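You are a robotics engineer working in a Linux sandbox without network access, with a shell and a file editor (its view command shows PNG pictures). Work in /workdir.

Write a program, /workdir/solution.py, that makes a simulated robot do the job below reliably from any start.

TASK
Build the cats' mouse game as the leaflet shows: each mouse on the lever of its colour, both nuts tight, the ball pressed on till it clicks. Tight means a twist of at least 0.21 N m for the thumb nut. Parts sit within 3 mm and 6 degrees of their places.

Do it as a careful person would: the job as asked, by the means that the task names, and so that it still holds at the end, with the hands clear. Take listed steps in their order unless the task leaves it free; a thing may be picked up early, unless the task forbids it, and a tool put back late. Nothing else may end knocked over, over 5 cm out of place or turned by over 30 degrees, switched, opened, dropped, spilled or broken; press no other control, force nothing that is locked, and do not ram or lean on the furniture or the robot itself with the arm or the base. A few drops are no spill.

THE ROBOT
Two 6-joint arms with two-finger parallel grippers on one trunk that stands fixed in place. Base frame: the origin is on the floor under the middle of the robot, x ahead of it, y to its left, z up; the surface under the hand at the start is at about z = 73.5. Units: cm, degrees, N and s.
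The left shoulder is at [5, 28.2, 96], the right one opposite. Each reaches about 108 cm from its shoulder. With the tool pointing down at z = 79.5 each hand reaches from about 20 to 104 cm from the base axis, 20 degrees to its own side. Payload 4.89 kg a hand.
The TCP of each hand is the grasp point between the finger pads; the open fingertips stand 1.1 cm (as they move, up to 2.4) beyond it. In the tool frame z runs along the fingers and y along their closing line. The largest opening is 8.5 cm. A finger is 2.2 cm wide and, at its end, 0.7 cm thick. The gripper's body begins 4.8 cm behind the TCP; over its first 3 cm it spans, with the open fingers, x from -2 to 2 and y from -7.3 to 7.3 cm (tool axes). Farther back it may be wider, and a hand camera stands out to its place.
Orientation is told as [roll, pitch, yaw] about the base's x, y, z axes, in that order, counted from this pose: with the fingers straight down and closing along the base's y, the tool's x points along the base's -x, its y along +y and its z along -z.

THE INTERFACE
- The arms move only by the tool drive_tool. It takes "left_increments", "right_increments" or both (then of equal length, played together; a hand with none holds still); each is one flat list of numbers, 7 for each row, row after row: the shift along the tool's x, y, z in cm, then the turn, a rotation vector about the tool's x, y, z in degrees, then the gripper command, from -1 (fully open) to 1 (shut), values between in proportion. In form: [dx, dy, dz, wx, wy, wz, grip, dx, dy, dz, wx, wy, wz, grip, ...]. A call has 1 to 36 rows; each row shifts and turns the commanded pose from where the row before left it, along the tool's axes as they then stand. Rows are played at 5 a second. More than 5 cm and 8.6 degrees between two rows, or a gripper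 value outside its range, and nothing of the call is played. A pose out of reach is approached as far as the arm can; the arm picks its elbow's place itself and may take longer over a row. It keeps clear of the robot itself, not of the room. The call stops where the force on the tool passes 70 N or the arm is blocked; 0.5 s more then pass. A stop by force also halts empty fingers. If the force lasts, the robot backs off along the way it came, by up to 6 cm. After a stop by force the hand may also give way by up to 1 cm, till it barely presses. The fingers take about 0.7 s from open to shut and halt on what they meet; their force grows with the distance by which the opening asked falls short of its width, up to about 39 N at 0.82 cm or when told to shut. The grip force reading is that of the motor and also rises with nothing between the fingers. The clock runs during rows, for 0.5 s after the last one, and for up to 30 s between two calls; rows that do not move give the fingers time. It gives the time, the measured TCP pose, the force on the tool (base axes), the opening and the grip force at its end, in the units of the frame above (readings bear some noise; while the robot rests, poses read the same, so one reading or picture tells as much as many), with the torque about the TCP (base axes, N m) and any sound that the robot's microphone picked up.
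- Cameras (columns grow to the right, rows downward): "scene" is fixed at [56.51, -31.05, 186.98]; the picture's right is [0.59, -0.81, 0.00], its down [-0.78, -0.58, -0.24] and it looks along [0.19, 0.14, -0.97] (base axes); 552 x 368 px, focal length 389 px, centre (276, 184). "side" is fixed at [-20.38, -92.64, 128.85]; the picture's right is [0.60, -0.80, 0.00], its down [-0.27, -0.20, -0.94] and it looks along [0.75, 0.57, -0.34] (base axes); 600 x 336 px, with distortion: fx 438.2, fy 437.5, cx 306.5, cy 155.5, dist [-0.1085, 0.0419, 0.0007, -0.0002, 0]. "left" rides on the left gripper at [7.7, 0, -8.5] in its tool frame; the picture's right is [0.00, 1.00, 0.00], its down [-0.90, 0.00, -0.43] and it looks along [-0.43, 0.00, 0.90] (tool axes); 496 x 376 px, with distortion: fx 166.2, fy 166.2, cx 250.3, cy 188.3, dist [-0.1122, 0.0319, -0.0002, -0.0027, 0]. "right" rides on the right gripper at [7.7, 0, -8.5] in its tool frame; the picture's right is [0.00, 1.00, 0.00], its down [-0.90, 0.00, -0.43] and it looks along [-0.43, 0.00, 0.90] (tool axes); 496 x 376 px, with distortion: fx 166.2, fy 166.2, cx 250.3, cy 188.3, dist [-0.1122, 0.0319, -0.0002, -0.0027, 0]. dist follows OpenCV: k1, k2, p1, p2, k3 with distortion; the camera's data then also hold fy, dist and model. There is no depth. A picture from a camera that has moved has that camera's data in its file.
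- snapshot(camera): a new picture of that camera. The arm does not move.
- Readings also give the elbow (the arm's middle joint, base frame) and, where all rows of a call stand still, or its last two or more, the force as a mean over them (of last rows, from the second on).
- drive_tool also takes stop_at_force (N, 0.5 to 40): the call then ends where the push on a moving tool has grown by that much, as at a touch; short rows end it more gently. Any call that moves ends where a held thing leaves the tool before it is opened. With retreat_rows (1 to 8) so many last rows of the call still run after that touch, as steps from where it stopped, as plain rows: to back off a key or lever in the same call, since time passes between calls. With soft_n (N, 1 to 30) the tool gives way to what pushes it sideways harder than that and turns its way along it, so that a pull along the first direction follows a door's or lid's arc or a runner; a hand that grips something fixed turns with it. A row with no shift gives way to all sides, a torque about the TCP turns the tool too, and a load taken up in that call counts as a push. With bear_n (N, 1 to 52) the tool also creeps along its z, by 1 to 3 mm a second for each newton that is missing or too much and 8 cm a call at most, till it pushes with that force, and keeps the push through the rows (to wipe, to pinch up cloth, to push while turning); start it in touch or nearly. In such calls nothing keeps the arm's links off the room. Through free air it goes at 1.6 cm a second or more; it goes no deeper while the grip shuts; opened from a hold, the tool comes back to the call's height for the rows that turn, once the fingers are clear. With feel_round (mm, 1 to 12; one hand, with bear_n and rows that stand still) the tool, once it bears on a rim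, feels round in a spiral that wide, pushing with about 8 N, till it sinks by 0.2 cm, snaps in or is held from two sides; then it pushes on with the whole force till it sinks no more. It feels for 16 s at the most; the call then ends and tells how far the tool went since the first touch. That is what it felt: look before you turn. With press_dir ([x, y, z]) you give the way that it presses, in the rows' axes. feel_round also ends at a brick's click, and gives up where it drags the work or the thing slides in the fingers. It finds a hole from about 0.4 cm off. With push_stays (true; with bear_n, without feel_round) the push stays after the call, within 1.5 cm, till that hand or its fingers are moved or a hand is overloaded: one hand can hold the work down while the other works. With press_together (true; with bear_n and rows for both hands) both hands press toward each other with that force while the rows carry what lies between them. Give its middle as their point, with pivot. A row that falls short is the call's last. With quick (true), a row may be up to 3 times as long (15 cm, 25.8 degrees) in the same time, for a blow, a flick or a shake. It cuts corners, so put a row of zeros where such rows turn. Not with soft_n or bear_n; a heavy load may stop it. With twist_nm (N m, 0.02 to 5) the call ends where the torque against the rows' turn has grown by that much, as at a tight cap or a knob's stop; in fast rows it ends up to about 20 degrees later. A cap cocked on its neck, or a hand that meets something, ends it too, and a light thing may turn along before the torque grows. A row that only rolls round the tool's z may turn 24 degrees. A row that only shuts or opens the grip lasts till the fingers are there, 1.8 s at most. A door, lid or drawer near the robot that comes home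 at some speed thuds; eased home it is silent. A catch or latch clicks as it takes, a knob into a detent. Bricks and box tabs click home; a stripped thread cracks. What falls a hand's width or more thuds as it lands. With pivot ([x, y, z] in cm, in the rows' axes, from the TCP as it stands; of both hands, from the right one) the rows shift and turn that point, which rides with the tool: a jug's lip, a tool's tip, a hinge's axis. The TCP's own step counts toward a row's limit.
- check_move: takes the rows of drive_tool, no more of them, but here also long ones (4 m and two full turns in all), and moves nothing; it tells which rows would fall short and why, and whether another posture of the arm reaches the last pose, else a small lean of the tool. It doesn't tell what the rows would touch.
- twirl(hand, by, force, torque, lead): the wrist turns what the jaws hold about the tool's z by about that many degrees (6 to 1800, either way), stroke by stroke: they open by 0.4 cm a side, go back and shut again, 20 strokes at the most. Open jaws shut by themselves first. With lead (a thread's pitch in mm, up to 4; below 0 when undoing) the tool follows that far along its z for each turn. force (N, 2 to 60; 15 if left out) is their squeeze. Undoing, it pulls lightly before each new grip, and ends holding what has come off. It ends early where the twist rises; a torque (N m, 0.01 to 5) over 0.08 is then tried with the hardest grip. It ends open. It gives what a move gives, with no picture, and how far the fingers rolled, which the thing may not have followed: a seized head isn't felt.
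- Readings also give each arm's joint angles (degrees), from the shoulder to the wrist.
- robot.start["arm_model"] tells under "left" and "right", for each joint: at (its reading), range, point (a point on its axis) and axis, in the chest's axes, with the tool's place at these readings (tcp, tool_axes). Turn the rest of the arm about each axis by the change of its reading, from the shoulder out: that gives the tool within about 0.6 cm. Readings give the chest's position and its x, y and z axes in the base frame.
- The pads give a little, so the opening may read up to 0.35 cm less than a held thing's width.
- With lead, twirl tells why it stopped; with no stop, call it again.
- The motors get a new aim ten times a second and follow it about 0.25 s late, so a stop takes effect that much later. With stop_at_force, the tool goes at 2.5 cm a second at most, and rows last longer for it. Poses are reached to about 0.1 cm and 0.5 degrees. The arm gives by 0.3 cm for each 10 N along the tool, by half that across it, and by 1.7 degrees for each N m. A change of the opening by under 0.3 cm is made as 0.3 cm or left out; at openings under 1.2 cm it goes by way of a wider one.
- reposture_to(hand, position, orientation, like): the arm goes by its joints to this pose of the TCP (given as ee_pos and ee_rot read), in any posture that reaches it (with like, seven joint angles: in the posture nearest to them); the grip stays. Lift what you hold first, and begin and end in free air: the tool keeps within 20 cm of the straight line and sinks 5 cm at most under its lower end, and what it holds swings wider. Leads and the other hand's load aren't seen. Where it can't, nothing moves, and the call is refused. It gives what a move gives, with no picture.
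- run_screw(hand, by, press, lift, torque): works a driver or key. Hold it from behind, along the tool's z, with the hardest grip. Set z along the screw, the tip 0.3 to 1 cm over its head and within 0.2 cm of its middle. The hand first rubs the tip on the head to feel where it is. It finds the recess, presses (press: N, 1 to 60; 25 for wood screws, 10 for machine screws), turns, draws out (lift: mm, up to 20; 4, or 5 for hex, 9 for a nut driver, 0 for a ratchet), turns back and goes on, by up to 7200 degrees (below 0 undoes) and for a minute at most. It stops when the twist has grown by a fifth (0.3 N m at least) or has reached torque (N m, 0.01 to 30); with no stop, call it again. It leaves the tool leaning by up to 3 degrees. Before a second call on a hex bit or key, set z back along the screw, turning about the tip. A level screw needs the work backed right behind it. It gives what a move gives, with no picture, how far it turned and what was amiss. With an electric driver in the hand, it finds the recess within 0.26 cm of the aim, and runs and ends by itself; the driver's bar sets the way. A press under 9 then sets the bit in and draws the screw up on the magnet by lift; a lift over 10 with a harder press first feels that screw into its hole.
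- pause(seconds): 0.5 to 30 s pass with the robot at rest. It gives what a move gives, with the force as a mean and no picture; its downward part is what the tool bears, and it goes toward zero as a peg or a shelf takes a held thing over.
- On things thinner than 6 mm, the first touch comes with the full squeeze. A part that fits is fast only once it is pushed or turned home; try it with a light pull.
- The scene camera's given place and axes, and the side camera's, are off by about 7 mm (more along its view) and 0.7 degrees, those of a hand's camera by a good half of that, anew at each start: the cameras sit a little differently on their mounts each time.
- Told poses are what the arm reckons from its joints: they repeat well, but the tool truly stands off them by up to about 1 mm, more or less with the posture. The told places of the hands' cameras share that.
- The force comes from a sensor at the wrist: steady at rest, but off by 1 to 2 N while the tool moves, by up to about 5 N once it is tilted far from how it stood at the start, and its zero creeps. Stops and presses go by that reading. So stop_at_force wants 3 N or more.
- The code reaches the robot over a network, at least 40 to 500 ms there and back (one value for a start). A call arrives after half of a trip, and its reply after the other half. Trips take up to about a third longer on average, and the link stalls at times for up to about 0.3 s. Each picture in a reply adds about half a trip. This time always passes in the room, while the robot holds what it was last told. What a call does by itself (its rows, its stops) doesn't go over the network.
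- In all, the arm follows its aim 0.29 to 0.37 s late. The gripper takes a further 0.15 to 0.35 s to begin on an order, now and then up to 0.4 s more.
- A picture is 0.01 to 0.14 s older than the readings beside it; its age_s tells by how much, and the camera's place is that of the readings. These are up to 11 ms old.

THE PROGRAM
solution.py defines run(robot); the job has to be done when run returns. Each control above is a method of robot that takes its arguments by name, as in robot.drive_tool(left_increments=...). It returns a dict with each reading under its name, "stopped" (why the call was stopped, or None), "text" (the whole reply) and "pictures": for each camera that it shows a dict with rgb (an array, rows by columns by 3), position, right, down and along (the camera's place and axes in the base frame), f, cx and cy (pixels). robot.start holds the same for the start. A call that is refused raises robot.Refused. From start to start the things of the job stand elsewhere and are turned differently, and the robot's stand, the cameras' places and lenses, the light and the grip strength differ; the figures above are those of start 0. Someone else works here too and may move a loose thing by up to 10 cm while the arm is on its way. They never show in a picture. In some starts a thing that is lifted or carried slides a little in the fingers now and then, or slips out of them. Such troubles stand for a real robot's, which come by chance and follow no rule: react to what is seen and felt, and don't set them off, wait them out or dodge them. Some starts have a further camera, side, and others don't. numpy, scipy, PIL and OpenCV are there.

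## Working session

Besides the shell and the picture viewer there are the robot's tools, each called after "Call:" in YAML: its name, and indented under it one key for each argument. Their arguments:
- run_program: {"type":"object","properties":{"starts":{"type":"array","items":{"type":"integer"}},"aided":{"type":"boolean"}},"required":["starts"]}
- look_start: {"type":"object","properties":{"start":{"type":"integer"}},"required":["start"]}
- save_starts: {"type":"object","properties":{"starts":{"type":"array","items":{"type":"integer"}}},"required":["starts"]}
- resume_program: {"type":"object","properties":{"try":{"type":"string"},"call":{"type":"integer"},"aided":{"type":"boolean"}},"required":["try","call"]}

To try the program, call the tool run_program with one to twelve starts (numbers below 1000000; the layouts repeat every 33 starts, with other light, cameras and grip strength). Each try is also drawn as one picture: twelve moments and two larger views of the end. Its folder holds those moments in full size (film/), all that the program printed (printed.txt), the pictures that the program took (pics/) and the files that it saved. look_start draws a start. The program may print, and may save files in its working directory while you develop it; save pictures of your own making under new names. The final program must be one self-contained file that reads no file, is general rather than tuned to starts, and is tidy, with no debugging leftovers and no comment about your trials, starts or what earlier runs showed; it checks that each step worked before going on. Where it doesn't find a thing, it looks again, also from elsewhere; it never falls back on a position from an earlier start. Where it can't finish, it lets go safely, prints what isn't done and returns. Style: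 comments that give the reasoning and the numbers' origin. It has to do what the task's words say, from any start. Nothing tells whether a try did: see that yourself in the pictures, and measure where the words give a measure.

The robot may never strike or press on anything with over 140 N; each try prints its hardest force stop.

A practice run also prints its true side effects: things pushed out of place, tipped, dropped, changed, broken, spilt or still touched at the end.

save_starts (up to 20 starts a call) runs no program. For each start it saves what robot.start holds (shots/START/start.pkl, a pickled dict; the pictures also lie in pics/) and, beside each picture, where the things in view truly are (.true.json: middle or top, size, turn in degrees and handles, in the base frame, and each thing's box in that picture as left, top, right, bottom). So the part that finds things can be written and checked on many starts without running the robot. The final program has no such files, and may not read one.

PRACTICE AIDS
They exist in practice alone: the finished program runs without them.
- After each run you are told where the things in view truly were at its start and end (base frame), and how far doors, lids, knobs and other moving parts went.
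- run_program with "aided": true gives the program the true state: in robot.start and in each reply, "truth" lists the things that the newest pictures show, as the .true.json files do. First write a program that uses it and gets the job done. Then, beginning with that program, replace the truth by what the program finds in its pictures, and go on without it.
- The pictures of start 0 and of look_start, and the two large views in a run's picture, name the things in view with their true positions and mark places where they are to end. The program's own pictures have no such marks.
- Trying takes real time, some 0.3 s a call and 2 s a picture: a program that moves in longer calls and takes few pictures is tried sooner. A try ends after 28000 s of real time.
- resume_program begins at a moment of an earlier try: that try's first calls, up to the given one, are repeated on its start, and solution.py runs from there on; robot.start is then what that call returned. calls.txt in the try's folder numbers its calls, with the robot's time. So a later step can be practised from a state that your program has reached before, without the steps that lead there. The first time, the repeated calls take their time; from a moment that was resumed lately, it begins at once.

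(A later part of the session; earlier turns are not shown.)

```bash
cd /workdir && cat src/30_vision.py src/40_find.py
```

```text
# ----------------------------------------------------------------------------------------------
# Vision: shapes are laid on the edges in the hand cameras' pictures.
# ----------------------------------------------------------------------------------------------

# The camera in the tool frame, as the robot tells it (mean of its readings).
MOUNT = pose((7.674, 0, -8.425), turn(Y, -25.48) @ turn(Z, 90))


class Camera:
    """A hand's camera. It sits about 4 mm and 0.4 degrees off the told mount; error holds that."""

    def __init__(self):
        self.error, self.woods = np.zeros(6), []

    @property
    def mount(self):
        return MOUNT @ pose(self.error[:3], Rotation.from_rotvec(self.error[3:], True).as_matrix())


class View:
    """One picture of a hand camera, with the tool's pose and opening at that time."""

    def __init__(self, picture, camera, opening):
        self.camera, self.opening = camera, opening
        axes = np.array([picture["right"], picture["down"], picture["along"]], float).T
        told = pose(picture["position"], Rotation.from_matrix(axes).as_matrix())
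        self.tool = told @ inv(MOUNT)
        self.error = np.zeros(6)  # the arm's own error at this pose
        self.focal = np.array([picture["f"], picture.get("fy", picture["f"])])
        self.centre = np.array([picture["cx"], picture["cy"]])
        self.dist = np.array(picture.get("dist", np.zeros(5)), float)
        self.rgb = np.asarray(picture["rgb"])
        self.size = np.array(self.rgb.shape[1::-1])
        # Brightness and two colour differences. Colour counts for more: shadows have none.
        mix = np.array([[0.33, 0.33, 0.33], [1.1, -1.1, 0], [0.4, 0.4, -0.8]], np.float32)
        self.tones = cv2.transform(self.rgb.astype(np.float32), mix)
        self.clear = np.ones(self.rgb.shape[:2], np.float32)  # where the hand is not in the way
        for corners in gripper(opening).corners:
            hull = cv2.convexHull(self.pixels(apply(inv(MOUNT), corners)).astype(np.int32))
            cv2.fillConvexPoly(self.clear, hull, 0)
        self.clear = cv2.erode(self.clear, np.ones((9, 9)), borderValue=0)
        # Most of the work area is bare wood: it tells the exposure and the camera's colour cast.
        logs = cv2.transform(np.log(self.rgb.astype(np.float32) + 8),
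                             np.array([[1, -1, 0], [0, 1, -1], [1 / 3] * 3], np.float32))
        spots = self.project(np.mgrid[66:101, -55:56, 74:75].reshape(3, -1).T)
        spots = spots[sample(self.clear, spots) > 0.5]
        if len(spots) > 100 or not camera.woods:
            camera.woods.append(np.median(sample(logs, spots), axis=0))
        wood = camera.woods[-1]
        self.colours = logs - np.r_[np.median(camera.woods, axis=0)[:2], wood[2]].astype(np.float32)

    @property
    def true_tool(self):
        return shifted(turned(self.tool, self.error[3:], self.tool[:3, 3]), self.error[:3])

    @property
    def eye(self):
        return self.true_tool @ self.camera.mount

    def pixels(self, local):
        """Pixels of points given in the camera's frame."""
        k1, k2, p1, p2, k3 = self.dist
        flat = np.clip(local[..., :2] / np.maximum(local[..., 2:], 0.5), -3, 3)
        x, y = flat[..., 0], flat[..., 1]
        r2 = x * x + y * y
        gain = 1 + r2 * (k1 + r2 * (k2 + r2 * k3))
        bent = np.stack([x * gain + 2 * p1 * x * y + p2 * (r2 + 2 * x * x),
                         y * gain + p1 * (r2 + 2 * y * y) + 2 * p2 * x * y], -1)
        return bent * self.focal + self.centre

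    def project(self, points):
        return self.pixels(apply(inv(self.eye), points))

    def rays(self, pixels):
        K = np.array([[self.focal[0], 0, self.centre[0]], [0, self.focal[1], self.centre[1]],
                      [0, 0, 1]])
        flat = cv2.undistortPointsIter(np.reshape(pixels, (-1, 1, 2)).astype(float), K, self.dist,
                                       None, None, (3, 30, 1e-6)).reshape(-1, 2)
        return unit(np.c_[flat, np.ones(len(flat))]) @ self.eye[:3, :3].T

    def inside(self, pixels, margin=4):
        return np.all((pixels > margin) & (pixels < self.size - 1 - margin), axis=-1)


def sample(image, pixels):
    flat = np.asarray(pixels, np.float32).reshape(-1, 2)
    rows = np.pad(flat, ((0, -len(flat) % 256), (0, 0))).reshape(-1, 256, 2)
    if not len(rows):
        return np.zeros(pixels.shape[:-1] + image.shape[2:], np.float32)
    values = cv2.remap(image, rows, None, cv2.INTER_LINEAR, borderMode=cv2.BORDER_REPLICATE)
    return values.reshape(-1, *image.shape[2:])[:len(flat)].reshape(
        pixels.shape[:-1] + image.shape[2:])


def hidden(points, eye, shape, T, grow):
    """Which points the shape at pose T, grown by so much, hides from the eye."""
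    points, eye = apply(inv(T), points), apply(inv(T), eye)
    sight = eye - points
    length = np.maximum(np.sum(sight * sight, 1), 1e-9)
    result = np.zeros(len(points), bool)
    for planes, middle, radius in shape.solids:
        nearest = np.clip(np.sum((middle - points) * sight, 1) / length, 0, 1)
        miss = points + nearest[:, None] * sight - middle
        k = np.flatnonzero((np.sum(miss * miss, 1) < (radius + max(grow, 0)) ** 2) & ~result)
        if len(k):
            height = points[k] @ planes[:, :3].T + planes[:, 3] - grow
            rate = sight[k] @ planes[:, :3].T + 1e-12
            cut = -height / rate
            enter = np.maximum(np.where(rate < 0, cut, 0).max(1), 0)
            result[k] = enter < np.minimum(np.where(rate > 0, cut, 1).min(1), 1)
    return result


class Body:
    """A shape at a pose: in the base frame, or in the tool frame while `held`.

    slack is how far off the pose may be: along x, y, z (cm), then about them (degrees).
    """

    def __init__(self, shape, T, slack=(1, 1, 1, 10, 10, 10), held=False, part=None):
        self.shape, self.T, self.slack, self.held = shape, T, np.array(slack, float), held
        self.part = part  # the part that this is a trial of
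        self.support, self.seen, self.doubt = 0.0, 0, self.slack

    def pose_in(self, view):
        return view.true_tool @ self.T if self.held else self.T


def outline(body, view, others):
    """The body's edge points that the view can see: rows of point and tangent (in the body's
    frame), weight, and 1 or -1 where the body's colour ends on the tangent's one or other side."""
    T = body.pose_in(view)
    eye = view.eye[:3, 3]
    own_eye = apply(inv(T), eye)
    edges, skin = body.shape.edges, body.shape.skin
    sight = unit(own_eye - edges[:, :3])
    first, second = np.sum(edges[:, 6:9] * sight, 1), np.sum(edges[:, 9:12] * sight, 1)
    outward = np.sign(np.sum(np.cross(edges[:, 3:6], sight) * (edges[:, 6:9] + edges[:, 9:12]), 1))
    rim = np.minimum(first, second) < 0
    rows = np.c_[edges[:, :6], edges[:, 12], outward * rim * edges[:, 13]]
    # A face seen almost edge on merges with its neighbour, so its inner edge is left out.
    rows = rows[(np.maximum(first, second) > 0.02) & (rim | (np.minimum(first, second) > 0.12))
                & (edges[:, 12] > 0) & (np.abs(np.sum(edges[:, 3:6] * sight, 1)) < 0.96)]
    sight = unit(own_eye - skin[:, :3])
    grazing = (np.abs(np.sum(skin[:, 3:6] * sight, 1)) < 0.05) & (skin[:, 6] > 0)
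    skin, sight = skin[grazing], sight[grazing]
    rows = np.r_[rows, np.c_[skin[:, :3], unit(np.cross(sight, skin[:, 3:6])), skin[:, 6:8]]]
    points = apply(T, rows[:, :3])
    local = apply(inv(view.eye), points)
    keep = view.inside(view.pixels(local)) & (local[:, 2] > 2)
    rows, points = rows[keep], points[keep]
    covers = [(body.shape, T, -0.04), (gripper(view.opening), view.true_tool, 0.1)]
    covers += [(o.shape, o.pose_in(view), 0.05) for o in others if o is not body]
    for cover in covers:
        keep = ~hidden(points, eye, *cover)
        rows, points = rows[keep], points[keep]
    return rows


class Trace:
    """The edges that one view shows along the normals of one body's outline."""

    def __init__(self, body, view, rows, reach):
        self.body, self.view, self.rows = body, view, rows
        T = body.pose_in(view)
        points, tangents = apply(T, rows[:, :3]), rows[:, 3:6] @ T[:3, :3].T
        self.pixels = view.project(points)
        along = (view.project(points + 0.01 * tangents) - self.pixels) * 100
        # Points closer together than two pixels tell the same thing twice.
        self.weight = rows[:, 6] * np.minimum(np.linalg.norm(along, axis=1) * Shape.STEP / 2, 1)
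        along = unit(along)
        self.normal = np.c_[-along[:, 1], along[:, 0]]
        offsets = np.arange(-reach - 1, reach + 1.01, 0.5)
        line = self.pixels[:, None] + offsets[:, None] * self.normal[:, None]
        profile = sum(sample(view.tones, line + s * along[:, None]) for s in (-1.2, 0, 1.2)) / 3
        slope = np.linalg.norm(profile[:, 3:] - profile[:, :-3], axis=2) / 1.5
        left, mid, right = slope[:, :-2], slope[:, 1:-1], slope[:, 2:]
        peaks = np.where((mid > left) & (mid >= right), mid, 0)
        best = np.argsort(-peaks, axis=1)[:, :4]
        left, mid, right, peak = (np.take_along_axis(a, best, 1) for a in (left, mid, right, peaks))
        fine = 0.5 * (left - right) / np.minimum(left - 2 * mid + right, -1e-6)
        self.offsets = offsets[best] + 1.25 + 0.5 * np.clip(fine, -1, 1)
        # Grain alone gives slopes of 1 to 2 levels a pixel. Of two edges the stronger is likelier.
        self.strength = peak ** 4 / (peak ** 4 + 2.5 ** 4) * np.sqrt(peak / (peak[:, :1] + 1e-6))

    def residuals(self, blur):
        """How far each point is from its edge (px), its weight, and the derivative by the point."""
        points = apply(self.body.pose_in(self.view), self.rows[:, :3])
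        moved = self.view.project(points[:, None] + np.r_[np.zeros((1, 3)), np.eye(3) * 1e-3])
        across = np.sum((moved - self.pixels[:, None]) * self.normal[:, None], 2)
        gaps = self.offsets - across[:, :1]
        likely = self.strength * np.exp(-0.5 * (gaps / blur) ** 2)
        total = likely.sum(1) + 1e-12
        self.match = likely.max(1)
        return (np.sum(likely * gaps, 1) / total, self.weight * total / (total + 0.15), points,
                (across[:, 1:] - across[:, :1]) * 1e3)


# How far a told pose may be off from picture to picture, and a camera from its told mount.
ARM_SLACK = np.array([0.03, 0.03, 0.03, 0.06, 0.06, 0.06])
MOUNT_SLACK = np.array([0.35, 0.35, 0.7, 0.4, 0.4, 0.4])


def fit(bodies, views, others=(), blurs=(3, 1.5, 0.8), cameras=()):
    """Lays the bodies on the views' edges by robust least squares, from coarse to fine.

    `others` only hide things. The views' errors are fitted along, and those of `cameras`.
    Leaves in each body the share of its outline that met an edge and the doubt that remains.
    """
    unknowns = [*bodies, *views, *cameras]
    column = {id(u): np.arange(6) + 6 * k for k, u in enumerate(unknowns)}
    slack = np.concatenate([b.slack for b in bodies] + [ARM_SLACK] * len(views)
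                           + [MOUNT_SLACK] * len(cameras))
    gone = np.concatenate([np.zeros(6 * len(bodies))] + [u.error for u in (*views, *cameras)])
    scene = [*bodies, *(o for o in others if not any(o is b for b in bodies))]

    def motion(points, slope, about, axes=np.eye(3)):
        return np.c_[slope @ axes, np.radians(np.cross(points - about, slope)) @ axes]

    for blur in blurs:
        traces = [Trace(b, v, outline(b, v, scene), np.ceil(2 * blur + 1))
                  for b in bodies for v in views]
        traces = [t for t in traces if len(t.rows) > 3]
        for _ in range(4):
            normal, pull = np.diag(slack ** -2.0), -gone / slack ** 2
            for trace in traces:
                body, view = trace.body, trace.view
                gap, weight, points, slope = trace.residuals(blur)
                frame = view.true_tool[:3, :3] if body.held else np.eye(3)
                blocks = {id(body): motion(points, slope, body.pose_in(view)[:3, 3], frame)}
                if not body.held:
                    blocks[id(view)] = -motion(points, slope, view.true_tool[:3, 3])
                if id(view.camera) in column:
                    blocks[id(view.camera)] = -motion(points, slope, view.eye[:3, 3],
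                                                      view.eye[:3, :3])
                k = np.concatenate([column[key] for key in blocks])
                J = np.hstack(list(blocks.values()))
                weighted = J.T * weight / max(blur, 0.8) ** 2
                normal[np.ix_(k, k)] += weighted @ J
                pull[k] += weighted @ gap
            step = np.linalg.solve(normal, pull)
            gone += step
            for body in bodies:
                s = step[column[id(body)]]
                body.T = shifted(turned(body.T, s[3:], body.T[:3, 3]), s[:3])
            for thing in (*views, *cameras):
                thing.error = gone[column[id(thing)]]
    doubt = np.sqrt(np.diag(np.linalg.inv(normal)))
    for body in bodies:
        own = [t for t in traces if t.body is body]
        body.seen = sum(t.weight.sum() for t in own)
        body.support = sum(t.weight @ t.match for t in own) / max(body.seen, 1e-6)
        body.doubt = doubt[column[id(body)]]
    return traces
# ----------------------------------------------------------------------------------------------
# Finding things: a look from straight above proposes places, and the fit in space decides.
# ----------------------------------------------------------------------------------------------

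CELL = 0.25  # of the pictures from above


def likeness(colours, name):
    """1 for the named colour, falling to 0. Strong colours fade and deepen with the light."""
    wanted = np.array(COLOURS[name], np.float32)
    strength = np.linalg.norm(wanted[:2])
    off, way = colours - wanted, wanted[:2] / strength
    along = (off[..., 0] * way[0] + off[..., 1] * way[1]) / (0.04 + 0.35 * strength)
    across = (off[..., 0] * way[1] - off[..., 1] * way[0]) / (0.05 + 0.17 * strength)
    return np.exp(-0.5 * (along ** 2 + across ** 2 + (off[..., 2] / (0.25 + 0.5 * strength)) ** 2))


def grain(image, faint):
    """The edges of an image as vectors of twice their angle, so that either sign counts alike;
    of length 1 where they are much steeper than `faint`."""
    image = image.reshape(*image.shape[:2], -1)
    a, b = np.gradient(image, axis=(0, 1))
    aa, bb, ab = np.sum(a * a, 2), np.sum(b * b, 2), np.sum(a * b, 2)
    return np.dstack([aa - bb, 2 * ab]) / (aa + bb + faint ** 2)[..., None]


class Overhead:
    """Several views blended into one from above. Only what lies at the given height is sharp."""

    def __init__(self, views, low, high):
        self.views, self.low, self.layers = views, np.array(low, float), {}
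        self.grid = np.moveaxis(np.mgrid[low[0]:high[0]:CELL, low[1]:high[1]:CELL, 0:1], 0, -1)[:, :, 0]

    def layer(self, height):
        height = round(height * 2.5) / 2.5
        if height not in self.layers:
            points = (self.grid + height * Z).astype(np.float32)
            total, weights = np.zeros(points.shape, np.float32), np.full(points.shape[:2], 1e-6)
            for view in self.views:
                eye = view.eye[:3, 3]
                near = slice(*np.searchsorted(points[0, :, 1], (eye[1] - 40, eye[1] + 40)))
                pixels = view.project(points[:, near])
                sight = np.linalg.norm(points[:, near] - eye, axis=2)
                weight = sample(view.clear, pixels) * view.inside(pixels) * (30 / sight) ** 6
                total[:, near] += weight[..., None] * sample(view.colours, pixels)
                weights[:, near] += weight
            colours = (total / weights[..., None]).astype(np.float32)
            edges = grain(cv2.GaussianBlur(colours, (0, 0), 0.7) * np.float32((1.5, 1.5, 1)), 0.025)
            self.layers[height] = colours, cv2.GaussianBlur(edges, (0, 0), 0.8)
        return self.layers[height]


def stencil(shape, T):
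    """A shape seen from above, around its origin: its area, the border outside that, its edges."""
    half = int(np.abs(apply(T, shape.cloud)[:, :2]).max() / CELL) + 7
    area = np.zeros((2 * half + 1,) * 2, np.uint8)

    def fill(points, value):
        corners = np.round((apply(T, points)[:, 1::-1] / CELL + half) * 16).astype(np.int32)
        cv2.fillConvexPoly(area, cv2.convexHull(corners), value, cv2.LINE_AA, 4)

    for corners in shape.corners:
        fill(corners, 255)
    for at, radius, side in shape.holes:
        if side * T[2, 2] > 0.9:
            fill(at + radius * ring(16), 0)
    area = cv2.GaussianBlur(area.astype(np.float32) / 255, (0, 0), 0.7)
    inner = area ** 3
    border = cv2.dilate(area, np.ones((7, 7))) * (1 - area) ** 3
    edges = grain(area, 0.2)
    return inner / inner.sum(), border / border.sum(), edges / np.linalg.norm(edges, axis=2).sum()


def correlate(image, kernel):
    return cv2.filter2D(image, -1, kernel.astype(np.float32), borderType=cv2.BORDER_CONSTANT)


def proposals(kind, colour, overhead, floors):
    """Poses at which the view from above looks like such a part, the likeliest first."""
    found = []
    for number, (rest, level) in enumerate(kind.rests):
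        turns = kind.yaws(rest, 5 if kind.size > 5 else 15)
        best = np.zeros(overhead.grid.shape[:2] + (3,), np.float32)
        tints = [likeness(overhead.layer(floor + level)[0], colour) for floor in floors]
        for yaw in [0] if kind.round and number == 0 else turns:
            inner, border, edges = stencil(kind.shape, pose(rot=turn(Z, yaw)) @ rest)
            for floor, tint in zip(floors, tints):
                seen = overhead.layer(floor + level)[1]
                sharp = sum(correlate(seen[..., k], edges[..., k]) for k in (0, 1))
                score = np.maximum(sharp + 0.1, 0) * np.maximum(
                    correlate(tint, inner - 0.5 * border), 0)
                better = score > best[..., 0]
                best[better, 0], best[better, 1], best[better, 2] = score[better], yaw, floor
        score = best[..., 0]
        for i, j in np.argwhere((score == cv2.dilate(score, np.ones((9, 9)))) & (score > 0.01)):
            _, yaw, floor = best[i, j]
            # The outlines of a lever and of the base hardly tell one end from the other.
            for flip in (0, 180) if kind.size > 5 and len(kind.same) == 1 else (0,):
                found.append((score[i, j],
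                              pose(overhead.grid[i, j] + floor * Z, turn(Z, yaw + flip)) @ rest))
    return sorted(found, key=lambda entry: -entry[0])


def colour_share(body, colour, views, others):
    """How much of the body's visible bulk has the colour."""
    points = body.shape.cloud[::len(body.shape.cloud) // 150 + 1]
    points = points + 0.25 * unit(points.mean(0) - points)
    shares = []
    for view in views:
        spots, eye = apply(body.pose_in(view), points), view.eye[:3, 3]
        for other in others:
            spots = spots[~hidden(spots, eye, other.shape, other.pose_in(view), 0)]
        pixels = view.project(spots)
        shares += [*likeness(sample(view.colours, pixels[sample(view.clear, pixels) > 0.5]), colour)]
    return np.mean(shares) if shares else 0.0


def best_views(views, point, count):
    """The nearest views that show the point."""
    showing = [v for v in views if sample(v.clear, v.project(point)) > 0.5]
    return sorted(showing, key=lambda v: np.linalg.norm(v.eye[:3, 3] - point))[:count]


def facing(mouse, views):
    """The pose of a fitted mouse, spun about its own axis so that its eyes and ears fit too."""
    spins = np.array([pose(rot=turn(Z, a)) for a in range(-180, 180)])
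    score = np.zeros(len(spins))
    for view in views:
        T, eye = mouse.pose_in(view), view.eye[:3, 3]
        scale = view.focal[0] / np.linalg.norm(T[:3, 3] - eye)  # pixels to the cm
        off = view.colours[..., :2] - COLOURS["ear"][:2]
        pink, dark = np.exp(-np.sum(off * off, 2) / 0.125), 0.5 - view.colours[..., 2] / 5
        # Each counts by how it stands out from a patch some times its size, against what a sure
        # find gives: where one is due in plain sight but is missing, that speaks against the spin.
        for marks, image, patch, sure in (EARS, pink, 1.6, 0.4), (EYES, dark, 0.8, 0.05):
            image = np.clip(255 * image, 0, 255).astype(np.uint8)
            around = cv2.medianBlur(image, int(patch * scale) // 2 * 2 + 1)
            points = np.vstack([apply(T @ S, marks) for S in spins])
            found = sample((image.astype(np.float32) - around) / 255 / sure, view.project(points))
            seen = ~(hidden(points, eye, mouse.shape, T, -0.05)
                     | hidden(points, eye, gripper(view.opening), view.true_tool, 0.1))
            score += np.reshape(seen * (np.clip(found, 0, 2) - 0.2), (len(spins), -1)).mean(1)
    mouse.score = gaussian_filter1d(score, 2, mode="wrap")  # DBG
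    return mouse.T @ spins[np.argmax(gaussian_filter1d(score, 2, mode="wrap"))]


def pointing(ball, views, others):
    """The pose of a fitted ball, turned so that its collar fits too. The sphere fits at any turn,
    so here only the collar's edges count; with too few of them, the pose stays."""
    collar, best = ball_shape(weight=0), (4.0, ball.T)
    for R in (LEVEL, *(S @ KINDS["ball"].rests[1][0][:3, :3] for S in SPINS)):
        body = Body(collar, pose(ball.T[:3, 3], R), (0.1, 0.1, 0.1, 4, 4, 5))
        fit([body], views, others, (2, 1))
        best = max(best, ((body.support - 0.45) * body.seen, body.T), key=lambda entry: entry[0])
    return best[1]
```

```bash
cd /workdir && cat src/45_scene.py src/50_arm.py
```

```text
# ----------------------------------------------------------------------------------------------
# The scene: what is where.
# ----------------------------------------------------------------------------------------------

TABLE = 73.5  # as the task gives it
BOARD = TABLE + 0.9  # the top of the loose board that the game lies on
# The board's edge is rounded, so it shows a little under the top. The table's front edge and its
# half width are told from the board's middle.
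BOARD_SIZE = (17.4, 45.0)
BOARD_SHAPE = Shape().box((-17.4, 17.4), (-45, 45), (-0.9, -0.13), foot=0)
TABLE_FRONT, TABLE_SIDE = -23.35, 67.8

FLAT = (0.8, 0.8, 0.03, 0.1, 0.1, 4)  # the slack of a thing that is known to lie flat
LOOSE = (0.8, 0.8, 0.6, 8, 8, 8)  # and of one that may lean
SNUG = ("keeper", "block", "lid", "drum")  # their holes leave them under a millimetre of play


class Part(Body):
    def __init__(self, sort, colour):
        super().__init__(KINDS[sort].shape, None)
        self.sort, self.kind, self.colour = sort, KINDS[sort], colour
        self.name = f"{colour} {sort}"
        self.on_base = None  # its pose on the base, once it is built in
        self.merit, self.flat = 0.0, sort == "base"  # how well it was seen; whether it lies flat

    @property
    def centre(self):
        return apply(self.T, self.kind.middle)

    @property
    def lean(self):
        """The angle between its own upright and the room's."""
        return angle((self.T @ self.kind.same)[:, :3, 2], Z).min()


def depth_in(points, body):
    """How deep the points lie inside the body; below 0 outside."""
    points = apply(inv(body.T), points)
    return np.max([-(points @ planes[:, :3].T + planes[:, 3]).max(1)
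                   for planes, _, _ in body.shape.solids], axis=0)


class Scene:
    def __init__(self):
        self.board, self.base = Body(BOARD_SHAPE, None, FLAT), Part("base", "beech")
        # Big and plain ones come first: what they explain is not mistaken for a smaller part.
        self.parts = [Part(*entry) for entry in [
            ("lid", "cheese"), ("keeper", "brown"), ("wall", "white"),
            *(("lever", colour) for colour in LANES), *[("drum", "teal")] * 2,
            *[("drum", "beige")] * 2, *[("block", "white")] * 2, ("ball", "pink"),
            *[("nut", "brass")] * 2, *(("mouse", colour) for colour in LANES)]]

    def bodies(self, *but, near=None, radius=30):
        """The things whose places are known."""
        known = [b for b in (self.base, *self.parts) if b not in but and b.T is not None]
        return [b for b in known if near is None or b.held
                or np.linalg.norm(b.T[:2, 3] - near[:2]) < radius + b.kind.size]

    def move_base(self, T):
        self.base.T = T
        for part in self.parts:
            if part.on_base is not None:
                part.T = T @ part.on_base

    def fit_game(self, T, slack, views, blurs, trials=()):
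        """Fits the base from pose T on, as one body with the parts that sit on it without play.
        `trials` are fitted along, in place of their parts."""
        snug = [p for p in self.parts if p.on_base is not None and p.sort in SNUG]
        shape = Shape().join(self.base.shape, np.eye(4))
        for part in snug:
            shape.join(part.shape, part.on_base)
        game = Body(shape, T, slack)
        fit([game, *trials], views, self.bodies(self.base, *snug, *(t.part for t in trials)), blurs)
        return game

    def floor(self, points):
        """The height of the board or the table under the points; 0 beside the table."""
        x, y, _ = np.moveaxis(apply(inv(self.board.T), points), -1, 0)
        return np.select([(abs(x) < BOARD_SIZE[0]) & (abs(y) < BOARD_SIZE[1]),
                          (x > TABLE_FRONT) & (abs(y) < TABLE_SIDE)], [BOARD, TABLE], 0)

    def at_back(self, points):
        """Whether points lie behind the board, where the leaflet and the basket stand."""
        x, y, _ = np.moveaxis(apply(inv(self.board.T), points), -1, 0)
        return (x > BOARD_SIZE[0] + 2) & (y > -33)

    def at_cabinet(self, points):
        """Whether points lie by the tall cabinet, whose side is some 15 from the table's left end."""
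        x, y, _ = np.moveaxis(apply(inv(self.board.T), points), -1, 0)
        return (x > TABLE_FRONT - 4) & (y > TABLE_SIDE + 10)

    def over_base(self, point, margin=0):
        return all(abs(apply(inv(self.base.T), point)[:2]) < np.add((10, 18), margin))

    def judge(self, part, T, views, slack=LOOSE, blurs=(3, 1.5, 0.9)):
        """Fits the part from pose T on; returns the fitted body and how well it is borne out."""
        body = Body(part.shape, T, slack)
        others = self.bodies(part, near=T[:3, 3], radius=12)
        if not views:
            return body, 0.0
        fit([body], views, others, blurs)
        if part.kind.round:  # its outline says nothing of its spin
            body.T = pose(body.T[:3, 3], swing(T[:3, 2], body.T[:3, 2]) @ T[:3, :3])
        fill = colour_share(body, part.colour, views, others)
        body.fill = fill  # DBG
        # A wrong fit often takes a smaller thing for a far one, which then lies in the table.
        sunk = self.floor(apply(body.T, part.kind.middle)) - apply(body.T, part.shape.cloud)[:, 2].min()
        return body, (body.support * min(fill / 0.5, 1) * min(body.seen / 12, 1)
                      * np.interp(sunk, (1.1, 2), (1, 0.4)))

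    def find(self, part, overhead, least=0.3, floors=(TABLE, BOARD)):
        """Looks for a part in a view from above, and sets its pose if it is there."""
        guesses = [] if part.T is None else [part.T]
        scores = []
        for score, T in proposals(part.kind, part.colour, overhead, floors):
            points = apply(T, part.shape.cloud[::5])
            if self.at_back(T[:3, 3]) or any(np.mean(depth_in(points, b) > -0.3) > 0.2
                                             for b in self.bodies(part, near=T[:3, 3], radius=5) if not b.held):
                continue
            if len(scores) == 8 or score < 0.5 * max(scores, default=0):
                break
            scores.append(score)
            guesses.append(T)
        fits = [self.judge(part, T, best_views(overhead.views, apply(T, part.kind.middle), 4))
                for T in guesses]
        body, part.merit = max(fits, key=lambda entry: entry[1], default=(None, 0))
        if part.kind.size < 5 and 0.2 < part.merit < 0.7:  # it may lean steeply on something
            middle = apply(body.T, part.kind.middle)
            fits += [self.judge(part, turned(body.T, 40 * axis, middle),
                                best_views(overhead.views, middle, 4)) for axis in ring(8)]
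            body, part.merit = max(fits, key=lambda entry: entry[1])
        part.log = [(0, *f) for f in fits]  # DBG
        if part.merit < least:
            return False
        part.T = body.T
        views = best_views(overhead.views, part.centre, 4)
        if part.sort == "ball":
            T = pointing(part, views, self.bodies(part, near=part.centre, radius=12))
            body, part.merit = self.judge(part, T, views)
            part.T = body.T
        part.flat = self.settle(part, views)
        return True

    def find_near(self, part, views):
        """Looks where the part was, then as far around as someone may have moved it."""
        floors = [TABLE, BOARD]
        if self.over_base(part.centre, 4):
            floors += [BOARD + z for z in (PLATE, 2.8, 4.2, 5.9, 8.1)]  # it may lie on the game
        for radius, least in (4, 0.6), (15, 0.45):
            reach = radius + part.kind.size
            if self.find(part, Overhead(views, part.centre[:2] - reach, part.centre[:2] + reach),
                         least, floors):
                return True
        part.T = None
        return False

    def settle(self, part, views):
        """If the part rests flat on the board or the table, that fixes its height and tilt."""
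        floor = self.floor(apply(part.T, part.shape.cloud)).max()
        for rest, _ in part.kind.rests:
            up = (part.T @ part.kind.same)[:, :3, :3] @ rest[2, :3]
            if part.kind.round:  # it may have rolled
                axes = (part.T @ part.kind.same)[:, :3, 2]
                across = unit(Z - axes * axes[:, 2:])
                up = axes * rest[2, 2] + across * np.sqrt(max(1 - rest[2, 2] ** 2, 0))
            R = swing(max(up, key=lambda v: v[2]), Z) @ part.T[:3, :3]
            T = pose(part.centre - R @ part.kind.middle, R)
            T[2, 3] = floor - (part.shape.cloud @ R[2]).min()
            points = apply(T, part.shape.cloud)
            gaps = (points - apply(part.T, part.shape.cloud))[:, 2]
            # With no neighbour or edge to lean on it must lie flat, whatever shadows suggest.
            free = np.ptp(self.floor(points)) == 0 and all(
                depth_in(points, b).max() < -0.3
                for b in self.bodies(part, near=T[:3, 3], radius=13) if not b.held)
            if np.abs(gaps).max() < (0.7 if free else 0.45) and apart(T, part.T)[1] < 6 + 4 * free:
                flat, merit = self.judge(part, T, views, FLAT, (1.5, 0.9))
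                if merit > (0.7 if free else 0.9) * part.merit:
                    part.T = flat.T
                    return True
        return False

    def find_base(self, views):
        """Finds the board and the base, and with them how the cameras sit on the hands."""
        overhead = Overhead(views, (56, -90), (122, 76))

        def middle(axis, edges):
            """Where the long straight edges across this axis match their known spacing."""
            lines = [np.roll(overhead.layer(z)[1][..., 0].mean(1 - axis) * (1 - 2 * axis),
                             -round(offset / CELL)) for offset, z in edges]
            return overhead.low[axis] + CELL * np.argmax(gaussian_filter1d(sum(lines), 1.5))

        x, y = BOARD_SIZE
        self.board.T = pose((
            middle(0, [(TABLE_FRONT, TABLE), (-x, BOARD), (x, BOARD)]),
            middle(1, [(-TABLE_SIDE, TABLE), (-y, BOARD), (y, BOARD), (TABLE_SIDE, TABLE)]), BOARD))
        guesses = [T for _, T in proposals(self.base.kind, self.base.colour, overhead, [BOARD])
                   if self.floor(T[:3, 3]) == BOARD]
        fits = [self.judge(self.base, T, best_views(views, T[:3, 3], 3), FLAT)[0]
                for T in guesses[:8]]
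        if not fits:
            return False
        self.base.T = max(fits, key=lambda body: body.support * min(body.seen / 300, 1)).T
        self.calibrate(views)
        fit([self.board], views, [self.base])
        return min(self.base.support, self.board.support) > 0.5

    def calibrate(self, views):
        """Fits how the cameras sit on the hands: only then do views from all sides agree."""
        near = [v for v in views if abs(v.eye[1, 3] - self.base.T[1, 3]) < 34]
        self.base.T = pose((*self.base.T[:2, 3], BOARD), turn(Z, heading(self.base.T)))
        self.base.slack = np.array((1, 1, 0.003, 0.02, 0.02, 4))
        fit([self.base], near, (), (4, 2.5, 1.5, 1), dict.fromkeys(v.camera for v in near))

    def find_parts(self, views):
        middle = self.board.T[:2, 3]
        overhead = Overhead(views, middle - (29, TABLE_SIDE), middle + (30, TABLE_SIDE))
        for least in 0.65, 0.3:  # a doubtful find must not take the place of a sure one
            for part in self.parts:
                if part.T is None:
                    self.find(part, overhead, least)

    def find_again(self, views):
        """Forgets the loose parts that are no longer seen in their places, and seeks them."""
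        self.find_base_near(views)
        for part in self.bodies(self.base):
            if part.on_base is None and not part.held and self.judge(
                    part, part.T, best_views(views, part.centre, 4))[1] < 0.45:
                part.T = None
        self.find_parts(views)

    def find_base_near(self, views):
        """Follows the base where it was nudged, or finds it as far off as it may have been put."""
        before = self.base.T

        def tried(T):
            self.move_base(T)
            # Where it overhangs the board, it may dip by half a degree.
            body = self.fit_game(T, (0.8, 0.8, 0.05, 0.3, 0.3, 4), best_views(views, T[:3, 3], 4),
                                 (6, 3, 1.5, 0.8))
            return body.support * min(body.seen / 100, 1), body.T

        fits = [tried(before)]
        if fits[0][0] < 0.62:
            overhead = Overhead(views, before[:2, 3] - 32, before[:2, 3] + 32)
            fits += [tried(T) for T in [
                T for _, T in proposals(self.base.kind, self.base.colour, overhead, [BOARD])
                if apart(T, before)[0] < 14 and apart(T, before)[1] < 70][:5]]
        support, T = max(fits, key=lambda entry: entry[0])
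        log("base", T[:3, 3], rotvec(T[:3, :3]), np.array([f[0] for f in fits]))  # DBG
        self.move_base(T if support > 0.5 else before)
        return support > 0.5
# ----------------------------------------------------------------------------------------------
# The arms.
# ----------------------------------------------------------------------------------------------

DOWN = np.diag([-1.0, 1.0, -1.0])  # the tool at roll, pitch and yaw 0
OPEN = 8.5
STRETCH = 0.992  # the elbow is still bent by 15 degrees


def tool_pose(at, angles=(0, 0, 0)):
    return pose(at, Rotation.from_euler("xyz", angles, degrees=True).as_matrix() @ DOWN)


def angles_of(T):
    return Rotation.from_matrix(T[:3, :3] @ DOWN).as_euler("xyz", degrees=True)


def line(A, B, step, angle_step=8.4):
    """Poses from A (left out) to B. Roll, pitch and yaw change evenly, so the wrist never goes
    round the back, where its joint ends."""
    a, b = angles_of(A), angles_of(B)
    roll, pitch, yaw = abs(b - a)
    count = int(max(np.linalg.norm(B[:3, 3] - A[:3, 3]) / step,
                    np.hypot(roll + yaw, pitch) / angle_step)) + 1
    return [tool_pose(A[:3, 3] + s * (B[:3, 3] - A[:3, 3]), a + s * (b - a))
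            for s in np.arange(1, count + 1) / count]


class Arm:
    """One arm: where its links go, how it is driven, and its camera."""

    # Link lengths from arm_model: upper arm, forearm, sideways step, wrist link, wrist to TCP.
    UPPER, FORE, SIDE, WRIST, HAND = 42.5, 39.2, 13.3, 10.0, 24.2

    def __init__(self, robot, name):
        self.robot, self.name, self.side = robot, name, 1 if name == "left" else -1
        self.reply, self.camera, self.heard = robot.start, Camera(), ""
        self.shoulder = (np.array(robot.start["chest position"]) + np.array(
            robot.start["arm_model"][name]["point"][0]) @ np.array(robot.start["chest axes"]))
        self.aim, self.asked = self.tool, OPEN  # the commanded pose and opening

    def read(self, key):
        return np.array(self.reply[f"{self.name}_{key}"], float)

    @property
    def tool(self):
        return tool_pose(self.read("ee_pos"), self.read("ee_rot"))

    @property
    def opening(self):
        return float(self.read("width"))

    def posture(self, T):
        """For tool poses: the stretch of the arm (1 is straight), the last joint's angle, and
        the points that its wrist and forearm run through."""
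        along = T[..., :3, 2]
        wrist = T[..., :3, 3] - self.HAND * along
        x, y, _ = np.moveaxis(wrist - self.shoulder, -1, 0)
        bearing = np.arctan2(y, x) + self.side * np.arcsin(np.minimum(self.SIDE / np.hypot(x, y), 1))
        across = np.stack([-np.sin(bearing), np.cos(bearing), 0 * bearing], -1)
        link = unit(np.cross(along, across))
        bend = wrist - self.WRIST * link
        end = bend + self.side * self.SIDE * across
        roll = np.degrees(np.arctan2(-np.sum(link * T[..., :3, 1], -1),
                                     -np.sum(link * T[..., :3, 0], -1)))
        stretch = np.linalg.norm(end - self.shoulder, axis=-1) / (self.UPPER + self.FORE)
        return stretch, roll, [wrist, bend, (bend + end) / 2, end,
                               *(end + k * unit(self.shoulder - end) for k in (8, 16, 24))]

    def within_reach(self, T):
        """T, drawn in toward the shoulder if it is too far out."""
        for _ in range(3):
            excess = max(self.posture(T)[0] - STRETCH, 0) * (self.UPPER + self.FORE)
            T = shifted(T, excess * unit((self.shoulder - T[:3, 3]) * (1, 1, 0)))
        return T

    def rows(self, path):
        rows, last = [], self.aim
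        for T in path:
            step = inv(last) @ T
            rows += [*step[:3, 3], *rotvec(step[:3, :3]), 1 - 2 * self.asked / OPEN]
            last = T
        return [float(value) for value in rows]

    def note(self, reply, goal):
        """Keeps the commanded pose: by reckoning, which has no noise, unless the tool is elsewhere."""
        self.reply, self.heard = reply, self.heard + str(reply.get("heard") or "")
        distance, turning = apart(goal, self.tool)
        self.aim = self.tool if reply["stopped"] or distance > 0.15 or turning > 0.6 else goal

    def play(self, path, **options):
        """Drives through the poses; returns why it was stopped, or None."""
        for first in range(0, len(path), 36):
            piece = path[first:first + 36]
            self.note(self.robot.drive_tool(**{f"{self.name}_increments": self.rows(piece)},
                                            **options), piece[-1])
            if self.reply["stopped"]:
                break
        return self.reply["stopped"]

    def go(self, *goals, step=4.0, **options):
        path = [self.aim]
        for goal in goals:
            path += line(path[-1], goal, step)
        return self.play(path[1:], **options)

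    def grip(self, opening):
        self.asked = float(np.clip(opening, 0, OPEN))
        self.play([self.aim] * 2)
        return self.opening

    def look(self):
        picture = self.robot.snapshot(camera=self.name)["pictures"][self.name]
        return View(picture, self.camera, self.opening)
```

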